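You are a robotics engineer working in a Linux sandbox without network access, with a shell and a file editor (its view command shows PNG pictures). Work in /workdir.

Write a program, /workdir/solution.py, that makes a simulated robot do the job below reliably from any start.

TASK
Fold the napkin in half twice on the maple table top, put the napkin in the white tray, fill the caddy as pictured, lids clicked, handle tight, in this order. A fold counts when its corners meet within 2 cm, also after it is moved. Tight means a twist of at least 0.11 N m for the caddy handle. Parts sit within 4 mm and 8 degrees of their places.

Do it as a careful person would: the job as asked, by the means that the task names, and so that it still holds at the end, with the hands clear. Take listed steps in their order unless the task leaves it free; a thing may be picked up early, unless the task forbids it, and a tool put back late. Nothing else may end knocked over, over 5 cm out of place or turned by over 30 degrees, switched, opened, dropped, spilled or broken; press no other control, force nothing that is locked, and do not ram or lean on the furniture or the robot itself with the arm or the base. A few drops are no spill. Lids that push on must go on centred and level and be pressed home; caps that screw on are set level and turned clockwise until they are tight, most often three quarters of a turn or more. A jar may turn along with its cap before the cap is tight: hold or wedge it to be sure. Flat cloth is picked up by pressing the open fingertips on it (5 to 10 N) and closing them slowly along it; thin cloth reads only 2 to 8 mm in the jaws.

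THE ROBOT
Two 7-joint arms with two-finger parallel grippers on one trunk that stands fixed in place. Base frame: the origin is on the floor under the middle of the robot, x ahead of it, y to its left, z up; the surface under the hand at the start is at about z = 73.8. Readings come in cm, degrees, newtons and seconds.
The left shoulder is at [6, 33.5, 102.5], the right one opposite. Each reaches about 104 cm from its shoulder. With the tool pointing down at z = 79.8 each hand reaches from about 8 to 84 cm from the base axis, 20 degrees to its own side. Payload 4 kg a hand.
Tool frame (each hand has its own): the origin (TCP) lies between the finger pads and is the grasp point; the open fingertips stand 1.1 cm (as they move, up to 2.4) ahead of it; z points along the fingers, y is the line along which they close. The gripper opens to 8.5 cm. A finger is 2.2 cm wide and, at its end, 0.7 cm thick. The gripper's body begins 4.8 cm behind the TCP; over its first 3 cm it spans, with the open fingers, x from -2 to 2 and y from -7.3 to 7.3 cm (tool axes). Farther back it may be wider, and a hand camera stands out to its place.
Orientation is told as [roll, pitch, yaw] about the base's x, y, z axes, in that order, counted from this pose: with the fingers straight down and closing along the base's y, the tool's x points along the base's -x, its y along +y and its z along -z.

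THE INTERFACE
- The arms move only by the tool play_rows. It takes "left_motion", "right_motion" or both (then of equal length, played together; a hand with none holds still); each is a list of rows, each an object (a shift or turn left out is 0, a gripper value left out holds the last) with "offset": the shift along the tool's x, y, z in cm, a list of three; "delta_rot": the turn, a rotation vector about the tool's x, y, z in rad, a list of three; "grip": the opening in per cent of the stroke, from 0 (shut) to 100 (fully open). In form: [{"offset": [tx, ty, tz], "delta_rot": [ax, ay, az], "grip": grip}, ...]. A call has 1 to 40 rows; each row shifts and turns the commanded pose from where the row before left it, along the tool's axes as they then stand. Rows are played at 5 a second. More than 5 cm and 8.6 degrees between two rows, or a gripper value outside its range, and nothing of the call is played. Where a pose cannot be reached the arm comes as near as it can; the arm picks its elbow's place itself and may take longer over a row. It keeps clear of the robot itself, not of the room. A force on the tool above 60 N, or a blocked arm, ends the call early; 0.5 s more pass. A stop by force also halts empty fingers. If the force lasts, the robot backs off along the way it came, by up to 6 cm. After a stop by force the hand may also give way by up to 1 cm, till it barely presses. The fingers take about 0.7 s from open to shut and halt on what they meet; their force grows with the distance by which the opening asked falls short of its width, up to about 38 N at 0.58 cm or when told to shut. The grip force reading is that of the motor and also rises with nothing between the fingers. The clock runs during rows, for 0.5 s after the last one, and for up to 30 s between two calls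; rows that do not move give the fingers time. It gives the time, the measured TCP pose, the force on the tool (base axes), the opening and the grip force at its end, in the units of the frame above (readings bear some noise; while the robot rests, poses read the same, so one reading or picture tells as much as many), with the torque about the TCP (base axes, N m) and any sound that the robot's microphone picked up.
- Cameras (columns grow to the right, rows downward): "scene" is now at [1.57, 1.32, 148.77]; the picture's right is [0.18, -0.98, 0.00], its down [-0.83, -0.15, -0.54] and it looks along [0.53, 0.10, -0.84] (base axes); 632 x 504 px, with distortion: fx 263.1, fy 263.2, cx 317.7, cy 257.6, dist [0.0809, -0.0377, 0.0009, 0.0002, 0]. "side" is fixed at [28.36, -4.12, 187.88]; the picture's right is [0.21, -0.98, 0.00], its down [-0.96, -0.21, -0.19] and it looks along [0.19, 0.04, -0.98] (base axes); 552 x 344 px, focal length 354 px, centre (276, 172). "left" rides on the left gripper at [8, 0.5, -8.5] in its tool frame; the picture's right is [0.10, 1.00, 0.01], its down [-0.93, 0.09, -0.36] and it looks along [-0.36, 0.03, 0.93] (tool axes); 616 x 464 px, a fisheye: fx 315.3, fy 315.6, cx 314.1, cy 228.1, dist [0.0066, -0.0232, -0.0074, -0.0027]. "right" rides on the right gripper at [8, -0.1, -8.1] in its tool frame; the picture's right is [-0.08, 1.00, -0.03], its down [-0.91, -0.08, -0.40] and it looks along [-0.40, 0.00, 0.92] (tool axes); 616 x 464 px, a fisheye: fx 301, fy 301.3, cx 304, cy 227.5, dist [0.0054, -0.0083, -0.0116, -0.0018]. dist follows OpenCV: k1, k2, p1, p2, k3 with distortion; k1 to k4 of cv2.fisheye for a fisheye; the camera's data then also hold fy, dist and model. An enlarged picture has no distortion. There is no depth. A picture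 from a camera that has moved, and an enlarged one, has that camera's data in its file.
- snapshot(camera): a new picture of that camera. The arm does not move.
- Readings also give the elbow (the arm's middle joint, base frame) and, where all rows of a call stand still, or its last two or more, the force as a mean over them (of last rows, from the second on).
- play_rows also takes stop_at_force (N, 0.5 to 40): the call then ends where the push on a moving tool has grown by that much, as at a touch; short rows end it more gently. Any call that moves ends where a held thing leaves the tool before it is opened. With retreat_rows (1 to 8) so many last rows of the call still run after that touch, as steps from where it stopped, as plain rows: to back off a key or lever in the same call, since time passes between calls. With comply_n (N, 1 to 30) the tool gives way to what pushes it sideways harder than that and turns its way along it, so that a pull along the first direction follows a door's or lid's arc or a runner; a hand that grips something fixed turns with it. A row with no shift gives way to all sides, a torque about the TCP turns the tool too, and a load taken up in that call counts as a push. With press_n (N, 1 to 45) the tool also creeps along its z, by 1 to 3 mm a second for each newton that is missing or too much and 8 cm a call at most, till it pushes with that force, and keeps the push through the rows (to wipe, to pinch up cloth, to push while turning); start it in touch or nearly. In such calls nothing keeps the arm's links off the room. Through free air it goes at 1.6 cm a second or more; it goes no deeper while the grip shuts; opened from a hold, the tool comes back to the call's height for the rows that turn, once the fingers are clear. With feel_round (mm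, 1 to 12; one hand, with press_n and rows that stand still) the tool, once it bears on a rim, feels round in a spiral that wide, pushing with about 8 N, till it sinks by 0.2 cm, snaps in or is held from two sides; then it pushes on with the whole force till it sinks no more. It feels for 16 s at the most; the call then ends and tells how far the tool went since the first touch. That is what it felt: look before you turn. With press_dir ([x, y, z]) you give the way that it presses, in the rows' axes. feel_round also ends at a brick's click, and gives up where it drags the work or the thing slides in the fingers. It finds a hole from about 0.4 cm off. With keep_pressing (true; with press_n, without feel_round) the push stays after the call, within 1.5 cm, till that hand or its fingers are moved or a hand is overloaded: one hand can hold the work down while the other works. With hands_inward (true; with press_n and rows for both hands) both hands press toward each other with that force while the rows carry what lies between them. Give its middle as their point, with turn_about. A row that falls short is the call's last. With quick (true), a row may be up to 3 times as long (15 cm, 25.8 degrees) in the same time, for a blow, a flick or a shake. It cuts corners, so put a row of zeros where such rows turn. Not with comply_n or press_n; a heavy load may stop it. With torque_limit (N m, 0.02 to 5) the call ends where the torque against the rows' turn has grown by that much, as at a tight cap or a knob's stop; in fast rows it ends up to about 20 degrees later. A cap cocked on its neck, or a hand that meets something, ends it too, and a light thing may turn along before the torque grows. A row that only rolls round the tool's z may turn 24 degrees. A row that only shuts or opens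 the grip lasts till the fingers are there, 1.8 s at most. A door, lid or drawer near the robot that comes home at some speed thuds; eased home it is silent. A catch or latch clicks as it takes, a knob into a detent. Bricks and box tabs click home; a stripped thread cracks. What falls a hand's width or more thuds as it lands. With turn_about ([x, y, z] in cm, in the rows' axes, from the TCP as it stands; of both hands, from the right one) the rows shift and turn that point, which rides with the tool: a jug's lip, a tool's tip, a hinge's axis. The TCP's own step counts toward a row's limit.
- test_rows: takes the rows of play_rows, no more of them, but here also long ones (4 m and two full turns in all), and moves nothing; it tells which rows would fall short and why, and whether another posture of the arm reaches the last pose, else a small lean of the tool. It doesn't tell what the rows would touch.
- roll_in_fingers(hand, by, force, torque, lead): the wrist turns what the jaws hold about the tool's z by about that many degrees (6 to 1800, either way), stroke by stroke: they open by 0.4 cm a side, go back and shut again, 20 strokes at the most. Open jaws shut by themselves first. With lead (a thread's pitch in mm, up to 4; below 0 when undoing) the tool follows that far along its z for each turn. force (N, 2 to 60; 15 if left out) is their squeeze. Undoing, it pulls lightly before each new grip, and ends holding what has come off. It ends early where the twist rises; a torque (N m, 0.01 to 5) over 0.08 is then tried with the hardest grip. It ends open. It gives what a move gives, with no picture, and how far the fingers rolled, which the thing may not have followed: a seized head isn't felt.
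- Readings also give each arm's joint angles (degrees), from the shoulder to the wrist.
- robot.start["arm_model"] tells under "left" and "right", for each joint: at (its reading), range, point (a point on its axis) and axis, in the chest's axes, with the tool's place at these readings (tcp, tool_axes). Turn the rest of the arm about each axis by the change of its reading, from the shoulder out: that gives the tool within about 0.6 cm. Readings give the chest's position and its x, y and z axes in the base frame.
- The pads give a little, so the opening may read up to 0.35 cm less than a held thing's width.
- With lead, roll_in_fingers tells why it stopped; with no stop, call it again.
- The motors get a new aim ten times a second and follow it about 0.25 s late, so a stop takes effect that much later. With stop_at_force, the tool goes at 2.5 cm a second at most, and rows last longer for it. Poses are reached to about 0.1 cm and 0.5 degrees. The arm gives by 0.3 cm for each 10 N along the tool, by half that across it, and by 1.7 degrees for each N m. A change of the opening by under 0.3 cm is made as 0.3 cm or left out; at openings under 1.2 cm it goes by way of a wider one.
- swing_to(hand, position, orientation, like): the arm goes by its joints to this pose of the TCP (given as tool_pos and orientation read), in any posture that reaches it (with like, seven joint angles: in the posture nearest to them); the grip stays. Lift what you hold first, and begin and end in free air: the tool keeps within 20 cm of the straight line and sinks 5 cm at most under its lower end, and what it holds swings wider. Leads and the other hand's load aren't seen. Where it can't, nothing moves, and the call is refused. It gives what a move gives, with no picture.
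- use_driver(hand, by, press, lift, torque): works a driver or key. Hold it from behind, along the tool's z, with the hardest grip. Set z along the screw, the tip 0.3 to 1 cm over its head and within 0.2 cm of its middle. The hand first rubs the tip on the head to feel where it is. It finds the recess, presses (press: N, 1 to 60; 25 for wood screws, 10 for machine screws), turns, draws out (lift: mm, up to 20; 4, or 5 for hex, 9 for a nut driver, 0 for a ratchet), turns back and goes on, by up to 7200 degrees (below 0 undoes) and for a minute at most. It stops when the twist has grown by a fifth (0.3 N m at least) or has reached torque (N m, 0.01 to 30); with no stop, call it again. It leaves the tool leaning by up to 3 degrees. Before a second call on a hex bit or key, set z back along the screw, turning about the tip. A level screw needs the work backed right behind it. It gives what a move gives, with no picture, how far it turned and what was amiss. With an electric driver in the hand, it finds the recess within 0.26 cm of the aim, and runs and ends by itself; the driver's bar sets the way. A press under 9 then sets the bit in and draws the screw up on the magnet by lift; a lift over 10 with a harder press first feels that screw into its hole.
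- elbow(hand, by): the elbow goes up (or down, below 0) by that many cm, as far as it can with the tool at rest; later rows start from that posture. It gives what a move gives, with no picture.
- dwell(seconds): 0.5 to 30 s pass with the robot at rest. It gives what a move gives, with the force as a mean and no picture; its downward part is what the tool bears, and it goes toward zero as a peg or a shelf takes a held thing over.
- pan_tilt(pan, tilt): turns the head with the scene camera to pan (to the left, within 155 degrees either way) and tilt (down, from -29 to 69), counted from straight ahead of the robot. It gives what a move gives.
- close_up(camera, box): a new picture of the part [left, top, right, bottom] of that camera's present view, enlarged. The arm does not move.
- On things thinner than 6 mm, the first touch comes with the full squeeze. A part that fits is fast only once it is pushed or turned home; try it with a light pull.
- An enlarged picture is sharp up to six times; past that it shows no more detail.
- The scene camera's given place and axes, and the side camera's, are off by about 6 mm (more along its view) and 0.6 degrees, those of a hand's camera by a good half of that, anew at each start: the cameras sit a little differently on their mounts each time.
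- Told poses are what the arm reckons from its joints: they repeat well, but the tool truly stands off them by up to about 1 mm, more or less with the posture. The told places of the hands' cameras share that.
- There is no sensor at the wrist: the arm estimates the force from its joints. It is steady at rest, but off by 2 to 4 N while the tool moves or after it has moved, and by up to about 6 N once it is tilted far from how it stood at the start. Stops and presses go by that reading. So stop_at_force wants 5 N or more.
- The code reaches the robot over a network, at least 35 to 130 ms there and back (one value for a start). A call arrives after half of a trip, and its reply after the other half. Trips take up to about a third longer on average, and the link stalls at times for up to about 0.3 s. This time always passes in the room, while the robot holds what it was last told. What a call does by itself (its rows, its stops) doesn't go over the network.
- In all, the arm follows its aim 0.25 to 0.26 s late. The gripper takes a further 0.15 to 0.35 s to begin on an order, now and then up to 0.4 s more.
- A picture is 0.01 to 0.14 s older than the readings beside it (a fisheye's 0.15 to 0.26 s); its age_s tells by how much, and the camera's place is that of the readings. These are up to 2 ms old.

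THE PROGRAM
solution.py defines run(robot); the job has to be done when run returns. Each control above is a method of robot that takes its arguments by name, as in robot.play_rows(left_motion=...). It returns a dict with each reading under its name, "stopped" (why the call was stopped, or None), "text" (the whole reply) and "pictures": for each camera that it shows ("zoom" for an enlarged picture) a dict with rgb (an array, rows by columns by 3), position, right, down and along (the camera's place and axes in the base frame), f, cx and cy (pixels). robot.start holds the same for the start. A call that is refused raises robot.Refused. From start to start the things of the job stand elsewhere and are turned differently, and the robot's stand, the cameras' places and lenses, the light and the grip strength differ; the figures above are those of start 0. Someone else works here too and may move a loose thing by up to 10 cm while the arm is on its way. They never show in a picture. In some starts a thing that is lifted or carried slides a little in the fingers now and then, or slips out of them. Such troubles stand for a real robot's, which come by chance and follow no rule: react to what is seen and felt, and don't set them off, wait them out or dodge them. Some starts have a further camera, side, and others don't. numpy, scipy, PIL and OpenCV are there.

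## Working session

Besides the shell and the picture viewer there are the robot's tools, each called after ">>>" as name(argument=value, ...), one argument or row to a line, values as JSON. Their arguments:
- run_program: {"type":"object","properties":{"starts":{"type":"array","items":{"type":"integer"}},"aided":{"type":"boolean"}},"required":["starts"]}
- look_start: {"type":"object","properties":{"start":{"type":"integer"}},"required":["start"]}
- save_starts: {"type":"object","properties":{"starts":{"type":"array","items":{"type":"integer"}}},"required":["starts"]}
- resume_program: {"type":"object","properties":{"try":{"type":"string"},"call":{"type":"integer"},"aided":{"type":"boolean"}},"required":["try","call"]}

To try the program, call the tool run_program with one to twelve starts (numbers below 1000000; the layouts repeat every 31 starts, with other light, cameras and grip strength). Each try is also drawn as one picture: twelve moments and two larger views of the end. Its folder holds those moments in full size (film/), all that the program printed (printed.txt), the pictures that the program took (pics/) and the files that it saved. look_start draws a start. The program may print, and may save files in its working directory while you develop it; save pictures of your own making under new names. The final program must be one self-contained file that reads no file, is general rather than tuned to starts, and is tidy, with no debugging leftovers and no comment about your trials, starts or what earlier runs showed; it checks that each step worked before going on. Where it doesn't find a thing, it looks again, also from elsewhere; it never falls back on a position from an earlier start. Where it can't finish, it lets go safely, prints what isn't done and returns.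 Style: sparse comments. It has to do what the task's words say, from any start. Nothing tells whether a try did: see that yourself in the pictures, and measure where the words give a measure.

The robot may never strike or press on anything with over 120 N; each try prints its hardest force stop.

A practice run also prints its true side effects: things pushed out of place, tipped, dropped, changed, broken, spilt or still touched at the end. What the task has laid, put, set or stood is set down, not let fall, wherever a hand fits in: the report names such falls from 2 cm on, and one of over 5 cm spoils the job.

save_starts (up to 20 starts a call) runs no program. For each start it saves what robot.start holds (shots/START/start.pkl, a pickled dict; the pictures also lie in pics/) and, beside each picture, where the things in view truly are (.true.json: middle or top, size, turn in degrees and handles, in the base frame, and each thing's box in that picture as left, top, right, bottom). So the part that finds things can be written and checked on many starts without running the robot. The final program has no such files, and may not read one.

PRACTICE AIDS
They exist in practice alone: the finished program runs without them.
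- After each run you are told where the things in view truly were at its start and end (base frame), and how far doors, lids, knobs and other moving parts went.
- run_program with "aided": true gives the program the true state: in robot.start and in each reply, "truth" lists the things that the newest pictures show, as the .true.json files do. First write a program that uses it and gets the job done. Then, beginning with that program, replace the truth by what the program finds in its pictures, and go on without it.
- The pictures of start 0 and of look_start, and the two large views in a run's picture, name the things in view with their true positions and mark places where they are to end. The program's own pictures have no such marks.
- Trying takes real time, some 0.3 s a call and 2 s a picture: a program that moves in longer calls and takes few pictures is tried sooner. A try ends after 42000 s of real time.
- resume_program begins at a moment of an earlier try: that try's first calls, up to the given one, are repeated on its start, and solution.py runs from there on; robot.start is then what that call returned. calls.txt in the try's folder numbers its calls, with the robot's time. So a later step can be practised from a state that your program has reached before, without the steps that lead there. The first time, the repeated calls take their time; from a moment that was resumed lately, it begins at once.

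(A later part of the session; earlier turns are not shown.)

```bash
cd /workdir && tail -c +29001 src/i_napkin.py | head -c 29500
```

```text
s(self.claims)}
            log('strays', {title(n): round(c) for n, c in costs.items()}) if costs else 0  # DEV
            if not costs or min(costs.values()) > 70:
                break
            try:
                self.picker.persist(self.put_aside, min(costs, key=costs.get), tries=2)
            except Trouble:
                self.picker.recover()
                return False
        log('parts', len(self.site.parts), len(self.hidden)) if len(self.site.parts) < 9 else 0  # DEV
        return not self.strays(self.claims) and (len(self.site.parts) == 2 * len(WELLS) + 1 or len(self.hidden) < 8)

    def is_free(self, spots):
        site = self.site
        by_rim = site.in_tray(spots, 0.) & ~site.in_tray(spots, -5.)
        return (site.room_at(spots, ['napkin']) > 0.8) & ~by_rim & (site.table.local(spots)[:, 0] > 2.4)

    def tips(self):
        """Pinches across the cloth's outermost points, the thinnest being worth the most."""
        cloth, tips = self.site.cloth, []
        spots = cloth.footprint()[::5]
        free = spots[self.is_free(spots)]
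        for end in free[np.unique(np.argmax(free @ way(np.arange(0, 360, 15)), axis=0))] if len(free) else []:
            xy = free[np.linalg.norm(free - end, axis=1) < 5.5].mean(0)
            area = 5 * cloth.cell ** 2 * np.sum(np.linalg.norm(spots - end, axis=1) < 6)
            if all(norm(xy - other.pinch.xy) > 1 for other in tips):
                tips.append(Hold(35 - area, Pinch(xy, heading(end - xy) + 90, 5.4, 14, False), heading(xy - end)))
        return tips

    def hem_holds(self):
        border = self.site.cloth.border
        plainness = ndimage.minimum_filter1d(border.plainness, 3, mode='wrap')
        return [Hold(30 * plain - 5, Pinch(xy + 0.85 * way(yaw + 90), yaw, 5.6, 14, False), yaw + 90)
                for xy, yaw, plain in zip(border.xy, border.yaw, plainness) if plain > 0.55]

    def corner_hold(self, corner, edge):
        """A pinch on one of a corner's hems, far enough from the corner to leave that uncreased."""
        border, toward = self.site.cloth.border, corner.yaw + 90 * edge
        xy = corner.xy + 3.6 * way(toward) + 0.85 * way(corner.yaw + 90 * (1 - edge))
        plainness = border.plainness[np.linalg.norm(border.xy - xy - 0.5 * way(toward), axis=1).argmin()]
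        return Hold(20 + 60 * plainness, Pinch(xy, toward, 4.7, 14, True), corner.yaw + 45, 2 * edge - 1)

    def ply_holds(self):
        """Light pinches well inside the cloth, which take its upper ply alone and so undo a fold."""
        spots = self.site.cloth.inner_spots()
        return [Hold(150 if self.folds else -100, Pinch(spots[np.argmax(spots @ way(yaw))], yaw + 45, 4.5, 7, False), yaw + 180)
                for yaw in self.site.table.yaw + np.array([135, -135])]

    def holds(self, arm):
        """Where a hand pinches next: best at a corner next to the one that is held, else at the cloth's trailing end.

        The cloth only hangs flat if each hand has the hem that is to be its side hem.
        """
        site, holds = self.site, self.tips() + self.hem_holds() + self.ply_holds()
        holder = arm.other if arm.other in self.draper.held else None
        for corner, edge in itertools.product(site.cloth.corners, (0, 1)):
            hold = self.corner_hold(corner, edge)
            gain = 20 if hold.side == arm.side else -40
            if holder and hold.side == arm.side:
                gain += np.interp(norm(holder.tip - at(corner.xy, site.table.z)), [16, 24, 30], [0, 40, 70])
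            holds.append(hold._replace(worth=hold.worth + gain))
        spots = np.array([hold.pinch.xy for hold in holds])
        flaws = sum(60 * (np.linalg.norm(spots - miss, axis=1) < 2.5) for miss in self.misses) + 400 * ~self.is_free(spots)
        if holder:
            apart = np.linalg.norm(spots - holder.tip[:2], axis=1)
            too_near = (apart < 15) | ((holder.tip[:2] - spots) @ site.table.inward < 0)
            flaws = flaws + 2.5 * site.table.local(spots)[:, 0] + np.abs(apart - 27) + 500 * too_near
        return sorted((hold._replace(worth=hold.worth - flaw) for hold, flaw in zip(holds, flaws)), key=lambda hold: -hold.worth)

    def plan(self, left, right):
        return self.draper.plan(dict(zip(self.site.bot.arms, (left, right))), self.site.table.spot(8, self.lane()))

    def take_corner(self):
        """Pinch the napkin with a free hand; false if it offers no hold."""
        site, draper, goal = self.site, self.draper, self.site.table.spot(8, self.lane())
        holder, self.misses = next(iter(draper.held), None), []
        for harder in (0, 3, 3, 4):
            options = []
            for arm, hold in [(arm, hold) for arm in site.bot.arms if arm is not holder for hold in self.holds(arm)]:
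                if all(-hold.worth < option[0] for option in options):
                    spin = wrap(site.table.yaw + 180 - hold.inward) + 90 * arm.side
                    plan = draper.plan({arm: hold.pinch._replace(force=hold.pinch.force + harder)}, goal, spin)
                    options.append((plan.cost - hold.worth, arm, plan, hold))
            cost, arm, plan, hold = min(options, key=lambda option: option[0], default=[np.inf] * 4)
            if cost > 250:
                break
            log('take', round(cost), plan.pinches[arm][2:], 'proper' * (hold.side == arm.side))  # DEV
            if holder and not self.misses:
                draper.carry(dict(xy=draper.station.xy + 2.5 * unit(plan.pinches[arm].xy - draper.station.xy)))
            try:
                draper.pinch(plan, hold.inward + 90 * arm.side)
                self.merits[arm] = 50 * (hold.side == arm.side)
                return True
            except Missed:
                self.misses.append(plan.pinches[arm].xy)
                self.glance() if holder else self.look()
        return False

    def take_hem(self):
        """Pinch two neighbouring corners at once, where they lie free."""
        if self.site.cloth.near_corners():
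            first, second = self.site.cloth.near_corners()
            pinches = [self.corner_hold(first, 1).pinch, self.corner_hold(second, 0).pinch]
            plan = min(self.plan(*pinches), self.plan(*pinches[::-1]), key=lambda plan: plan.cost)
            if plan.cost < 120 and self.is_free(np.array([pinch.xy for pinch in pinches])).all():
                with contextlib.suppress(Missed):
                    self.draper.pinch(plan)
        return bool(self.draper.held)

    def draw_in(self, side, depth, height):
        """Pull the napkin along the lane until all of it, or a corner for the free hand, is on the table."""
        table, held = self.site.table, self.draper.held
        for _ in range(7):
            self.glance()
            tail = table.local(self.site.cloth.spots)[:, 0].min()
            if tail > 0.8 or len(held) == 1 and self.holds(next(iter(held)).other)[0].worth > 80:
                break
            depth += (2 if len(held) == 2 else 3.5) - tail
            depth, height = min(depth, 31), height + max(0, depth - 31) / 0.7
            self.draper.carry(dict(xy=table.spot(depth, side), height=height), speed=1.5)

    def trail(self, first, last):
        """Let the napkin hang from one hand and draw it over the table's edge along the lane."""
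        table, lane = self.site.table, self.lane()
        channel = table.spot(0, lane + first)[0] - STAND_FRONT
        self.draper.hang(lane + first, 44, -np.clip(channel - 2, 4, 8))
        self.draper.carry(dict(height=34), dict(xy=table.spot(4, lane + first), height=24),
                          dict(xy=table.spot(14, lane + (first + last) / 2), height=14),
                          dict(xy=table.spot(30, lane + last), height=9, pitch=-10))
        self.draw_in(lane + last, 30, 9)

    def drape(self, widest, depth):
        """Let the napkin hang taut between both hands and lay it out along the lane, unless it is bunched up."""
        draper, lane = self.draper, self.lane()
        draper.hang(lane - 14 + np.clip(draper.station.span, 20, 28) / 2, 33, 8)
        draper.stretch(widest)
        if draper.station.span < 21:
            draper.let_go([min(draper.held, key=self.merits.get)])
            return
        excess = max(0, draper.station.span - NAPKIN)
        depth, height = depth - 0.3 * excess, 4.5 + 0.8 * excess
        draper.carry(dict(xy=self.site.table.spot(-5, lane)))
        draper.drag_in(lane, depth, height)
        self.draw_in(lane, depth, height)

    def shift_aside(self):
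        """Lay the napkin out lengthwise, off the parts that it hides or crowds."""
        site, table, lane = self.site, self.site.table, self.lane()
        avoid = np.vstack([self.hidden] + [site.parts[name].xy for name in self.strays(self.claims)] * 100)

        def covers(sides):
            start, end = table.spot(4, lane + sides[0]), table.spot(33, lane + sides[1])
            return np.sum(np.abs((avoid - start) @ perp(unit(end - start))) < 9)

        if self.take_corner():
            self.trail(*min(itertools.product((0, -9, 9), (11, 0, -10)), key=covers))
            self.draper.lay_down()

    def open_hem(self):
        """The near corners of the draped napkin; none if an edge is turned over, which shortens the hem."""
        cloth = self.site.cloth
        pair = cloth.near_corners() if len(self.draper.held) == 2 and cloth.area > 0.6 * NAPKIN ** 2 else ()
        return pair if pair and norm(pair[0].xy - pair[1].xy) > WHOLE_HEM else ()

    def free_one_hand(self):
        """Keep the better hold, or the one that leaves the other hand a good one."""
        draper = self.draper
        weaker = min(draper.held, key=lambda arm: self.holds(arm.other)[0].worth + self.merits[arm])
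        if draper.station.span > NAPKIN:
            draper.carry(dict(span=NAPKIN + 2, height=draper.station.height - 0.4 * (draper.station.span - NAPKIN)))
        draper.let_go([weaker])

    def hand_over(self):
        """Pass the napkin from hand to hand while it lies doubled; once it lies singly, that would only twist it."""
        draper = self.draper
        for _ in range(4):
            if len(draper.held) == 2:
                self.free_one_hand()
            if not self.take_corner():
                break
            self.folds = 0
            if len(draper.held) == 2:
                with contextlib.suppress(Slipped):
                    self.drape(41, 25)
            if len(draper.held) == 1:
                self.trail(*next(iter(draper.held)).side * np.array([-4, 7]))
            if not draper.held or self.site.cloth.area > 0.56 * NAPKIN ** 2 and draper.station.span < 34:
                break
            self.merits = {arm: merit - 8 for arm, merit in self.merits.items()}

    def free_length(self):
        """How much cloth lies between the hands and the near hem; None unless both hold it squarely by their corners."""
        table, station = self.site.table, self.draper.station
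        lengths = np.array([(station.xy - corner.xy) @ table.inward for corner in self.open_hem()])
        log('lengths', lengths, 'span %.1f' % station.span, 'side', np.array([(c.xy - station.xy) @ table.leftward for c in self.open_hem()]))  # DEV
        return lengths.mean() if station.span > WHOLE_HEM and np.abs(lengths - FREE_LENGTH).max() < 0.9 else None

    def place_for(self, kind, draper, surcharge=lambda place: 0):
        """Where along the table's edge a hand best takes overhanging corners; only the left one can tow to the tray."""
        table, lane, bot = self.site.table, self.lane(), self.site.bot
        choices = itertools.product(bot.arms, range(6, 29, 2)) if kind is Turner else itertools.product([bot.left], range(-16, 29, 2))
        places = [kind(draper, arm, table.spot(-kind.OVERHANG, lane + arm.side * side), table.yaw + arm.side * kind.SKEW)
                  for arm, side in choices]
        costs = [place.cost() + surcharge(place) + 0.3 * abs(table.local(place.corner)[1] - lane) for place in places]
        log('place', kind.__name__, places[np.argmin(costs)].arm.name, round(table.local(places[np.argmin(costs)].corner)[1]), round(min(costs)))  # DEV
        return places[np.argmin(costs)]

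    def packet(self):
        """The folded napkin, if its corners meet. Plies that do not meet make it larger than it should be."""
        packet = self.site.cloth.packet(self.site.table.yaw)
        excess = packet.length - NAPKIN / max(1, self.folds)
        if self.folds and -1.2 < excess < 1.6 and 15 < packet.depth < 17.6 and packet.area > 0.92 * packet.length * packet.depth:
            return packet
        return None

    def turn_back(self, side, depth):
        """Draw the napkin in this far and carry its hem back to the table's edge; gives how far in the fold then lies."""
        draper, table = self.draper, self.site.table
        draper.hang(side, 33)
        draper.drag_in(side, depth)
        self.glance()
        corners(self.site, 'half')  # DEV
        depths, sides = table.local(self.site.cloth.spots).T
        sides = np.clip(sides[np.abs(depths - 3) < 2] - side, -17, 17)
        side += np.clip((sides.min(initial=0) + sides.max(initial=0)) / 2, -1, 1)
        draper.carry(*(dict(xy=table.spot(inward, side), height=height, pitch=-10) for inward, height in BACK_ARCH), speed=1.5)
        self.glance()
        corners(self.site, 'down')  # DEV
        depths, sides = table.local(self.site.cloth.spots).T
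        log('fold at', np.array([depths[np.abs(sides - side - k) < 1].max(initial=0) for k in range(-10, 11, 5)]))  # DEV
        return np.median([depths[np.abs(sides - side - offset) < 1].max(initial=0) for offset in range(-10, 11, 5)])

    def fold_once(self, length):
        """Fold the napkin so that both hems hang over the table's edge alike, and try again while they would not."""
        table, depth = self.site.table, length - 3
        self.place = self.place_for(Turner, self.draper)
        side = table.local(self.place.corner + NAPKIN / 2 * self.place.frame[0])[1]
        for _ in range(3):
            amiss = self.turn_back(side, depth) - FOLD_DEPTH
            if abs(amiss) < 0.6:
                break
            depth -= np.clip(1.5 * amiss, -1.5, 1.5)
        self.draper.drop_hem()
        self.folds = 1
        corners(self.site, 'opened')  # DEV
        self.slide_strip(np.array([table.spot(-5.3, side + end * NAPKIN / 2) for end in (1, -1)]))

    def slide_strip(self, hem):
        """Bring the once folded napkin to where one end overhangs, pressing nearer to the end that has farther to go."""
        table, side = self.site.table, self.place.arm.side
        corner, far = hem[::side]
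        yaw = heading(hem[0] - hem[1]) - 90
        spin = wrap(table.yaw + side * Turner.SKEW - yaw)
        amiss = np.array([0, NAPKIN * way(Turner.SKEW)[1]]) - Turner.OVERHANG - table.local(hem[::side])[:, 0]
        offset = (far - corner) * (1 + abs(amiss[1]) / np.abs(amiss).sum()) / 3 + 9 * way(yaw)
        goal = corner + (amiss[0] + 0.15 * np.sign(amiss[0])) * table.inward + spun(offset, spin)
        self.draper.slide(corner + offset, yaw + 90, [(goal, spin)])

    def fold_again(self, strip):
        table, arm = self.site.table, self.place.arm
        corner, target = strip.hem[::arm.side]
        askew = wrap(strip.yaw - table.yaw) - arm.side * Turner.SKEW
        if -0.45 < table.local(corner)[0] + Turner.OVERHANG < 0.35 and abs(askew) < 3:
            Turner(self.draper, arm, corner, strip.yaw).turn_over(target)
            self.folds, self.corners_toward = 2, strip.yaw - 135 * arm.side
        else:
            self.slide_strip(strip.hem)

    def into_tray(self, square):
        """Slide the napkin's corners over the table's edge, turned so that they lie on the left, and tow it from there."""
        site, table = self.site, self.site.table
        site.look_at_tray()
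        middle = square.hem.mean(0) + 8.2 * way(square.yaw)
        toward = self.corners_toward + wrap(square.yaw + 45 - self.corners_toward, 90)
        spin = wrap(table.yaw + Tower.SKEW + 135 - toward)
        place = self.place_for(Tower, self.draper)
        here = Tower(self.draper, place.arm, square.hem[0], square.yaw)
        if site.in_tray(middle, -4.):
            self.draper.slide(middle, square.yaw, [(site.tray.xy, wrap(site.tray.yaw - square.yaw, 90))])
        elif site.in_tray(middle, 4.):
            self.folds = 0
        elif abs(spin) < 10 and abs((here.corner - place.corner) @ table.inward) < 0.5 and here.cost() < place.cost() + 25:
            here.tow()
        else:
            halfway = [(table.spot(10, self.lane()), spin / 2)] * int(abs(spin) > 45)
            goal = place.corner + (square.length / 2, 8.2) @ place.frame
            self.draper.slide(middle, square.yaw, [*halfway, (goal, spin)])
            self.corners_toward = toward + spin

    def look(self):
        site = self.site
        if self.folds:
            site.park()
            site.look_at_cloth(site.table.spot(12, self.lane()), 32)
            site.look_at_cloth(site.cloth.spots.mean(0), 17)
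        else:
            site.survey()
        self.hidden = self.hidden[site.cloth.read(site.cloth.mask, self.hidden) > 0.5]
        snapshot(self.site); p = self.site.cloth.packet(self.site.table.yaw)  # DEV
        log('packet', self.site.table.local(p.hem).round(1).tolist(), np.round(p[2:], 2)) if self.folds else 0  # DEV

    def glance(self):
        self.site.look_at_cloth(self.site.table.spot(17, self.lane()))
        snapshot(self.site)  # DEV

    def start_over(self):
        if not self.clear_lane():
            self.shift_aside()
        elif not self.folds and self.hems_taken < 3 and self.take_hem():
            self.hems_taken += 1
            self.drape(NAPKIN, 29.8)
            if not self.open_hem():
                self.hems_taken += 1
            elif length := self.free_length():
                self.fold_once(length)
        else:
            self.hems_taken = 0
            self.hand_over()
        self.put_down()

    def put_down(self):
        """Lay down what is still held; where it hangs, draw it onto the table first."""
        draper = self.draper
        with contextlib.suppress(Slipped):
            if draper.held and (draper.station.height > 20 or self.site.table.local(draper.station.xy)[0] < 15):
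                if len(draper.held) == 2:
                    draper.let_go([min(draper.held, key=lambda arm: arm.tip[2])])
                self.trail(0, 0)
            if draper.held:
                draper.lay_down()

    def is_done(self):
        return bool(self.folds == 2 and self.packet()) and self.site.in_tray(self.site.cloth.spots, 0.).mean() > 0.97

    def fold_away(self):
        """Take the napkin on step by step, each time from how it is seen to lie."""
        for _ in range(30):
            packet = self.packet()
            try:
                if packet:
                    (self.fold_again if self.folds == 1 else self.into_tray)(packet)
                else:
                    self.start_over()
            except Trouble as trouble:
                print(f'{trouble}; looking again')
                self.put_down()
            self.look()
            if self.is_done():
                return
            if SPY.over(): break  # DEV
        raise Trouble('the napkin does not lie folded in the tray')
```

```bash
cd /workdir && cat src/h_cloth.py src/j_main.py dev/t3.py dev/t5.py dev/t6.py dev/u5.py dev/mk.sh dev/s2.sh dev/l.sh; cat dev/devlib.py
```

```text
NAPKIN, CHECK, HEM = 32., 1.165, 0.855

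Corner = collections.namedtuple('Corner', 'xy yaw score plain')
Packet = collections.namedtuple('Packet', 'hem yaw length depth area')
Border = collections.namedtuple('Border', 'xy yaw plainness')


def standard(values):
    values = values - values.mean(-1, keepdims=True)
    return values / (np.linalg.norm(values, axis=-1, keepdims=True) + 1e-9)


class Cloth(Photo):
    """The checked napkin as a picture shows it."""

    def __init__(self, site, view, middle, half):
        self.table = table = site.table
        self.eye = view.eye
        self.view = view  # DEV
        super().__init__(view, middle, half, site.level(0.2), 0.15)
        self.blue = -self.tint.real - self.tint.imag
        open_top = table.in_view(view, self.xy, table.z, 5) & ~self.covered(view, table.z, site.posts(['napkin', 'tray']))
        open_top &= self.rgb.max(2) > 25
        checks = open_top & (self.blue > 0.2) & (hue_gap(self.tint, 'blue') < 35)
        checks = self.reshaped(self.reshaped(checks, cv2.MORPH_OPEN, 0.15), cv2.MORPH_CLOSE, 1.1)
        near = ndimage.distance_transform_edt(~self.largest(checks)) * self.cell
        bare = ~self.covered(view, table.z, site.posts(['napkin'])) & ~site.in_tray(self.xy, 0.)
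        bare &= (table.local(self.xy)[..., 0] > -0.3) | (self.rgb.max(2) > 0.75 * np.median(self.rgb.max(2)[near < 1]))
        pale = table.woodiness(self.tint) < 0.5
        self.mask = self.largest(self.reshaped(open_top & pale & (near <= 1.9 * bare), cv2.MORPH_OPEN, 0.3))
        self.spots = self.xy[self.mask]
        self.area = len(self.spots) * self.cell ** 2

    def reshaped(self, mask, operation, radius):
        return cv2.morphologyEx(mask.astype(np.uint8), operation, self.disc(radius)) > 0

    @staticmethod
    def largest(mask):
        labels, count = ndimage.label(mask)
        return labels == 1 + np.argmax(np.bincount(labels.ravel(), minlength=2)[1:])

    def covered(self, view, z, posts):
        """The cells that these posts hide."""
        mask = np.zeros((self.n, self.n), np.uint8)
        for *xy, radius, top in posts:
            ends = self.to_cells([xy, view.eye[:2] + (xy - view.eye[:2]) * (view.eye[2] - z) / (view.eye[2] - z - top)])
            cv2.line(mask, *np.round(ends).astype(int).tolist(), 1, int(2 * radius / self.cell) + 2)
        return mask > 0

    def pick(self, raster, places):
        cells = (places - complex(*self.origin)) / self.cell + (0.5 + 0.5j)
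        return raster[cells.imag.astype(int).clip(0, self.n - 1), cells.real.astype(int).clip(0, self.n - 1)]

    def corners(self):
        """The napkin's own corners that lie flat and free. Their edges run along yaw and yaw + 90 degrees."""
        steps = HEM + (np.arange(-2, 9) + 0.5) * CHECK / 3
        patch = np.add.outer(steps, 1j * steps).ravel()
        patch = patch[np.abs(patch) < 4.3]
        around = np.r_[steps - 0.5j, 1j * steps - 0.5]
        first, second = ((-1) ** ((part(patch) - HEM) // CHECK) for part in (np.real, np.imag))
        patterns = standard(np.array([first + second, first - second]))
        share = self.mean(self.mask, 2.5)
        rim = self.reshaped(self.mask, cv2.MORPH_DILATE, 0.7) & (share > 0.14) & (share < 0.33)
        places, yaws = self.xy[rim] @ [1, 1j], np.arange(0, 360, 4)
        scores = np.zeros((self.n, self.n))
        kinds = np.zeros((self.n, self.n), int)
        trials = []
        for spin in np.exp(1j * np.radians(yaws)):
            inner, outer = (np.add.outer(places, offsets * spin) for offsets in (patch, around))
            shape = self.pick(self.mask, inner).mean(1) ** 2 * (1 - self.pick(self.mask, outer).mean(1))
            trials += list(np.abs(patterns @ standard(self.pick(self.blue, inner)).T) * shape)
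        scores[rim], kinds[rim] = np.max(trials, 0), np.argmax(trials, 0)
        return [Corner(xy, yaws[kinds[cell] // 2], score, kinds[cell] % 2 == 0)
                for xy, cell, score in self.peaks(scores, 0.7, 4, 3.) if self.table.local(xy)[0] > -2.5]

    def near_corners(self):
        """The two corners of a whole hem that lies stretched out nearest to the robot, or none."""
        pairs = [(a, b) for a, b in itertools.permutations(self.corners, 2)
                 if a.plain != b.plain and 22 < norm(a.xy - b.xy) < NAPKIN + 1.5
                 and abs(wrap(heading(b.xy - a.xy) - a.yaw)) < 30 and abs(wrap(heading(a.xy - b.xy) - b.yaw - 90)) < 30]
        return min(pairs, key=lambda pair: self.table.local(pair[0].xy + pair[1].xy)[0], default=())

    def footprint(self):
        """The spots that are cloth even if the heap stands up and hides the table behind it."""
        sight = self.spots - self.eye[:2]
        return self.spots[self.read(self.mask, self.spots + 2.2 * sight / (self.eye[2] - self.table.z)) > 0.5]

    def border(self):
        """Points a centimetre apart, anticlockwise round the cloth, and how plainly each lies on a flat, straight hem."""
        line = max(cv2.findContours(self.mask.astype(np.uint8), cv2.RETR_EXTERNAL, cv2.CHAIN_APPROX_NONE)[0], key=len)
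        line = ndimage.gaussian_filter1d(self.to_xy(line[::-1, 0]), 2, axis=0, mode='wrap') @ [1, 1j]
        walked = np.cumsum(np.abs(line - np.roll(line, 1)))
        line = np.interp(np.arange(1, walked[-1]), walked, line)
        chords = np.roll(line, -3) - np.roll(line, 3)
        window = np.add.outer(np.arange(-7.5, 8), 1j * np.arange(1, 9)).ravel() * CHECK / 4
        blue = standard(self.pick(self.blue, line[:, None] + np.outer(chords / np.abs(chords), window)))
        waves = [np.abs(blue @ np.exp(1j * np.pi * part(window) / CHECK)) for part in (np.real, np.imag)]
        plainness = 2 * np.min(waves, 0) / np.sqrt(len(window)) * np.interp(np.abs(chords), [5.5, 5.85], [0, 1])
        return Border(np.c_[line.real, line.imag], np.degrees(np.angle(chords)), plainness)

    def inner_spots(self):
        depth = ndimage.distance_transform_edt(self.mask) * self.cell
        return self.xy[depth >= min(6., 0.9 * depth.max())]

    def packet(self, facing):
        """The folded cloth as a rectangle that faces about this way. The hem is its near side, from left to right."""
        yaw = facing + wrap(cv2.minAreaRect(self.spots.astype(np.float32))[2] - facing, 90)
        ahead, aside = (self.spots @ way(yaw + np.array([0, 90]))).T
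        hem = []
        for side in (1, -1):
            near = ahead[side * aside > (side * aside).max() - 4].min()
            hem.append(spun((near, side * (side * aside[ahead < near + 4]).max()), yaw))
        depths = [np.ptp(ahead[np.abs(aside - middle) < 1]) for middle in np.percentile(aside, [15, 30, 50, 70, 85])]
        return Packet(np.array(hem), heading(hem[0] - hem[1]) - 90, norm(hem[0] - hem[1]), np.median(depths), self.area)

    def posts(self):
        """The heap as upright cylinders, highest in its middle."""
        depth = (ndimage.distance_transform_edt(self.mask) * self.cell)[::8, ::8]
        keep = (depth > 0.5) & ((depth < 2) | (np.indices(depth.shape) % 2 == 0).all(0))
        return [(*xy, min(d, 2.), min(1 + d, 4.5)) for xy, d in zip(self.xy[::8, ::8][keep], depth[keep])]


def give_up(site):
    """Bring down whatever the hands still hold, and let go of it."""
    for arm in site.bot.arms:
        with contextlib.suppress(Trouble):
            if arm.gap > 0.08 and arm.reading('gripper_force') > 10:
                arm.move(at(arm.pos, min(arm.pos[2], site.level(2.5))), speed=0.5, stop_at_force=6)
                arm.grip(arm.gap + 1.5)
                arm.move(arm.within_reach(arm.pos + 8 * UP, arm.axes), speed=2)


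def run(robot):
    site = Site(Bot(robot))
    to_do = ['fold the napkin twice and put it in the tray', 'fill the caddy']
    try:
        site.explore()
        site.feel_table()
        site.calibrate()
        picker = Picker(site)
        Folder(picker).fold_away()
        del to_do[0]
        Assembly(picker).build()
        print('The napkin lies folded in the tray and the caddy is filled.')
    except Exception as trouble:
        print(f'Stopped: {trouble}. Not done: {"; ".join(to_do)}.')
        give_up(site)
    with contextlib.suppress(Trouble):
        site.park()
@guarded
def run(bot):
    P['cap']=600
    site=Site(bot)
    site.explore(); site.feel_table(); site.calibrate(); check(site); snapshot(site)
    p=Picker(site); F=Folder(p); log('lane',F.lane())
    try: F.fold_away(); log('NAPKIN DONE')
    except Trouble as t: log('NAPKIN FAILED',t)
    if site.arm is bot.left:
        try: Assembly(p).build()
        finally: verdict(site)
@guarded
def run(bot):
    P['cap']=520
    site=Site(bot)
    site.explore(); site.feel_table(); site.calibrate(); check(site); snapshot(site)
    p=Picker(site); F=Folder(p); log('lane',F.lane())
    try: F.fold_away(); log('NAPKIN DONE',SPY.now)
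    except Trouble as t: log('NAPKIN FAILED',t)
@guarded
def run(bot):
    P['cap']=330
    site=Site(bot)
    site.explore(); site.feel_table(); site.calibrate(); check(site); snapshot(site)
    p=Picker(site); F=Folder(p); log('lane',F.lane())
    while not F.clear_lane() and not SPY.over(): F.shift_aside(); F.look()
    F.look()
    try: F.hand_over()
    except Trouble as t: log('TROUBLE',t)
@guarded
def run(bot):
    params(run='083_start29',tag=5,cap=200)
    site,F=resumed(bot,P['run'],P['tag']); tb=site.table
    a,b=site.cloth.near_corners()
    if tb.local(a.xy)[0]<0.5:
        m=(a.xy+b.xy)/2+21*tb.inward; F.draper.slide(m,tb.yaw+90,[(m+3*tb.inward,0)]); F.look()
    try: F.fold_away(); log('NAPKIN DONE',SPY.now)
    except Trouble as t: log('NAPKIN FAILED',t)
#!/bin/bash
# mk.sh exp.py : library + dev helpers + experiment -> solution.py
cd /workdir; cat src/*.py dev/devlib.py "$@" > solution.py; python3 -m py_compile solution.py
#!/bin/bash
# s2.sh n [width] : compact stories of the last n runs
cd /workdir; for d in $(ls runs | tail -${1:-1}); do echo == $d; dev/s1.sh $d 140 | sed -E 's/strays[^|]*\|//g; s/CHECK[^|]*\|//; s/\|  (half|over)[^|]*//g; s/\|  down[^|]*//g; s/\|slide [LR] [0-9]\b//g; s/ -?[0-9.]+,[0-9.]+,-?[0-9.]+ -?[0-9.]+,[0-9.]+,-?[0-9.]+ -?[0-9.]+,[0-9.]+,-?[0-9.]+ -?[0-9.]+,[0-9.]+,-?[0-9.]+ near/ near/g; s/ c[0-9]+ / /g; s/str [0-9.]+ -> ([0-9.]+) pull ([-0-9.]+) [0-9]/str \1\/\2/g; s/[][()]//g; s/  +/ /g' | cut -c1-${2:-2400}; done; date
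#!/bin/bash
# l.sh run from to : log lines without pictures
cd /workdir; d=${1:-$(ls runs | tail -1)}; [ "$d" = . ] && d=$(ls runs | tail -1)
awk -v a=${2:-0} -v b=${3:-99999} '/^  #/{n=substr($1,2)+0} n>=a&&n<=b' runs/$d/log.txt | grep -v -E "snapshot|close_up" | sed -E 's/play_rows //; s/ r[0-9.]+ / /; s/, /,/g; s/^ +//' | cut -c1-${4:-230}


# ---- dev helpers ----
import time, pickle, os, re
_LOG = open('log.txt', 'w', buffering=1)
np.set_printoptions(precision=2, suppress=True, linewidth=200)
def log(*a): _LOG.write(' '.join(map(str,a))+'\n')
def print(*a): log('PRINT',SPY.n,*a)
class Spy:
    def __init__(s, robot):
        s._r = robot; s.Refused = robot.Refused; s.n = 0; s.t0 = time.time(); s.truth = {}
        s.resumed = None
        s.start = robot.start
        if 'arm_model' not in robot.start or robot.start.get('time_s', 1) > 0:
            k = int(re.search(r'start(\d+)', os.getcwd()).group(1))
            s.start = pickle.load(open(f'/workdir/dev/starts/{k}.pkl', 'rb')); s.resumed = robot.start
        else:
            k = int(re.search(r'start(\d+)', os.getcwd()).group(1))
            pickle.dump(dict(robot.start), open(f'/workdir/dev/starts/{k}.pkl', 'wb'))
        s.k = k; s.begin = s.now = robot.start.get('time_s', 0)
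        for t in (s.start.get('truth') or []) + (robot.start.get('truth') or []): s.truth[t['name']] = t
    def over(s): return s.now > s.begin + P.get('cap', 600)
    def __getattr__(s, name):
        def f(**kw):
            t = time.time(); s.n += 1
            try: o = getattr(s._r, name)(**kw)
            except s.Refused as e:
                log(f'  #{s.n} {name} REFUSED {e}'); raise
            if s.resumed is not None and not s.begin: s.begin = o.get('time_s', 0)
            s.now = o.get('time_s', s.now)
            for th in o.get('truth') or []: s.truth[th['name']] = th
            hs = [h for h in ('left', 'right') if h + '_motion' in kw or kw.get('hand') == h]
            ex = ' '.join(f"{h[0].upper()} {o[h+'_tool_pos']} {o[h+'_orientation']} F{o[h+'_force']} g{o[h+'_finger_gap']} j{[round(x) for x in o[h+'_joint angles']]}" for h in hs if h + '_tool_pos' in o)
            opt = {k: v for k, v in kw.items() if 'motion' not in k and k not in ('hand', 'position', 'orientation', 'like')}
            log(f"  #{s.n} {name} {opt or ''} r{time.time()-t:.1f} t{o.get('time_s','')} {ex} {(o.get('stopped') or '')[:150]}")
            return o
        return f
def dev_bot(robot):
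    global SPY
    SPY = Spy(robot); bot = Bot(SPY)
    if SPY.resumed is not None:
        bot.state.update(SPY.resumed)
        if 'left_tool_pos' not in SPY.resumed: bot.wait(0.5)
        bot.look('scene')
    return bot
def nap(tag=''):
    n = SPY.truth.get('napkin')
    if n: log('NAP', tag, n['own_corners'], 'open', n['lies_open'], 'top', n['top_z'], {k: v for k, v in n.items() if k not in ('own_corners', 'lies_open', 'top_z', 'box', 'name', 'corners')})
    return n and np.array(n['own_corners'])

FS=[]
_fi=Folder.__init__
def _finit(s,p): _fi(s,p); FS[:]=[s]
Folder.__init__=_finit
def checkpoint(site,tag):
    """state for resume_program"""
    b=site.bot; plain=lambda s:s and tuple(s)
    d=dict(errors=b.errors,whites=b.whites,wood=b.wood,table=dict(site.table.__dict__),caddy=plain(site.caddy),tray=plain(site.tray),parts={n:tuple(p) for n,p in site.parts.items()},
           fitted=site.fitted,ahead=site.ahead,arm=site.arm.name,heap=site.heap,n=SPY.n,F=[(f.folds,f.place and (f.place.arm.name,f.place.corner,f.place.yaw+90*f.place.arm.side),f.corners_toward) for f in FS])
    pickle.dump(d,open(f'state_{tag}.pkl','wb'))
def restore(site,path):
    d=pickle.load(open(path,'rb')); b=site.bot
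    b.errors,b.whites,b.wood=d['errors'],d['whites'],d['wood']; site.table=Table.__new__(Table); site.table.__dict__.update(d['table'])
    site.caddy,site.tray=Sighting(*d['caddy']),Sighting(*d['tray']); site.parts={n:Sighting(*p) for n,p in d['parts'].items()}
    site.fitted,site.ahead,site.arm,site.heap=d['fitted'],d['ahead'],getattr(b,d['arm']),d['heap']; SPY.n+=d['n']
def check(site):
    T=SPY.truth
    nm=lambda n:'caddy handle' if n[1]=='wooden' else n[1]+(' sprinkle shaker' if n[0].endswith('shaker') else ' shaker lid')
    if T: log('CHECK z %.2f'%(site.table.z-T['maple table top']['top'][2]),len(site.parts),np.array([norm(p.xy-T[nm(n)]['centre'][:2]) for n,p in site.parts.items() if nm(n) in T]))
def guarded(f):
    def run(robot):
        try: f(dev_bot(robot))
        except Exception:
            import traceback; log(traceback.format_exc())
    return run
SHOTS=[0]
def snapshot(site):
    """table-aligned top view with mask outline and corners"""
    tb,c=site.table,site.cloth; k=0.14
    S,Tt=np.meshgrid(np.arange(42,-4,-k),np.arange(80,20,-k),indexing='ij')
    xy=tb.corner+S[...,None]*tb.inward+Tt[...,None]*tb.leftward
    im=c.view.sample(np.dstack([xy,np.full(S.shape,tb.z+.2)])).copy()
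    m=c.read(c.mask,xy)>0.5; im[m&~ndimage.binary_erosion(m)]=(0,255,0)
    px=lambda p:tuple(int(v) for v in ((np.array([42,80])-tb.local(p))/k)[::-1])
    for q in c.corners: cv2.circle(im,px(q.xy),7,(255,0,0),1)
    n=SPY.truth.get('napkin')
    if n:
        cs=np.array(n['own_corners'])
        for i,p in enumerate(cs): cv2.putText(im,str(i),px(p),0,0.45,(255,255,0),1)
        D=np.linalg.norm(cs[:,None]-cs,axis=2)
        log('NAP',SHOTS[0],'call',SPY.n,n['lies_open'],*((' '.join('%.1f,%.1f,%.1f'%(*tb.local(p),p[2]-tb.z) for p in cs),'near',np.sort(D,1)[:,1].round(1),'spread %.1f'%D.max()) if np.sort(D,1)[:,1].max()<6 else ()))
    cv2.imwrite(f'pics/9{SHOTS[0]:02d}.png',im[:,:,::-1]); checkpoint(site,SHOTS[0]); dump(site,SHOTS[0]); SHOTS[0]+=1
def dump(site,tag):
    d=dict(site.cloth.view.__dict__); d['rgb']=cv2.imencode('.jpg',d['rgb'],[cv2.IMWRITE_JPEG_QUALITY,98,cv2.IMWRITE_JPEG_SAMPLING_FACTOR,cv2.IMWRITE_JPEG_SAMPLING_FACTOR_444])[1]
    pickle.dump((d,SPY.truth.get('napkin')),open(f'view_{tag}.pkl','wb'))
def resumed(bot,run,tag):
    site=Site(bot); restore(site,f'/workdir/runs/{run}/state_{tag}.pkl'); site.survey(); SHOTS[0]=10*(tag//10+1)
    F=Folder(Picker(site))
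    for f in pickle.load(open(f'/workdir/runs/{run}/state_{tag}.pkl','rb')).get('F',[]):
        F.folds,F.corners_toward=f[0],f[2]; F.place=f[1] and Turner(F.draper,getattr(bot,f[1][0]),*f[1][1:])
    return site,F
def hanging(site,tag='HANG',arms=None):
    if not SPY.truth: return
    b=site.bot; tb=site.table; m=np.mean([a.tip for a in arms or b.arms],0); keep(b.zoom('scene',m-7*UP,16))
    log(tag,' '.join('%.1f,%.1f,%.1f'%(*(tb.local(p)-tb.local(m)),p[2]-m[2]) for p in np.array(SPY.truth['napkin']['own_corners'])))

import json
P={}
def params(**d):
    q=json.load(open('/workdir/dev/queue.json')); P.update(d)
    if q: P.update(q[0]); log('PARAMS',q[0]); json.dump(q[1:],open('/workdir/dev/queue.json','w'))
KEPT=[0]
def keep(view,flip=False):
    cv2.imwrite(f'pics/k{KEPT[0]:02d}.png',view.rgb[::-1,::-1,::-1] if flip else view.rgb[:,:,::-1]); KEPT[0]+=1
def lag(site):
    if not P.get('lag'): return
    b=site.bot; b.wait(0.5); c=np.array(SPY.truth['napkin']['own_corners']); log(' lag',np.linalg.norm(c-b.right.tip,axis=1).round(1),b.left.gap,b.right.gap)
def lag2(site,tag=''):
    b=site.bot; b.wait(0.5); c=site.table.local(np.array(SPY.truth['napkin']['own_corners']))
    log(' ',tag,'len %.1f lag %.1f %.1f across %.1f %.1f s %.1f %.1f mid %.1f'%(c[0,1]-c[1,1],c[3,1]-c[0,1],c[1,1]-c[2,1],c[3,0]-c[0,0],c[2,0]-c[1,0],c[0,0],c[1,0],c[:,1].mean()-site.table.local(b.right.tip)[1]),b.left.gap,b.right.gap)
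def ridge(site):
    if SPY.truth: keep(site.bot.zoom('scene',(site.bot.left.tip+site.bot.right.tip)/2,14))
def corners(site,tag=''):
    if not SPY.truth: return
    site.bot.look('scene'); tb=site.table
    log(' ',tag,' '.join('%.1f,%.1f,%.1f'%(*tb.local(p),p[2]-tb.z) for p in np.array(SPY.truth['napkin']['own_corners'])),'g',site.bot.left.gap,site.bot.right.gap,'call',SPY.n)
def verdict(site):
    if not SPY.truth: return
    site.park(); site.bot.look('scene'); T=SPY.truth; c=T['sprinkle caddy']; z=T['maple table top']['top'][2]; c0=[t for t in SPY.start['truth'] if t['name']=='sprinkle caddy'][0]
    f=lambda n,xy:'%.2f/%.1f'%(norm(np.array(T[n]['centre'][:2])-xy),T[n]['centre'][2]-z) if n in T else '?'
    yaw=site.caddy.yaw+wrap(c['yaw']-site.caddy.yaw,90); w=lambda k:np.array(c['centre'][:2])+spun(WELLS[k],yaw)
    log('END caddy %.1f %d'%(norm(np.subtract(c['centre'],c0['centre'])),wrap(c['yaw']-c0['yaw'])),'H',f('caddy handle',c['centre'][:2]),'S',*[f(k+' sprinkle shaker',w(k)) for k in WELLS],'L',*[f(k+' shaker lid',w(k)) for k in WELLS])
```

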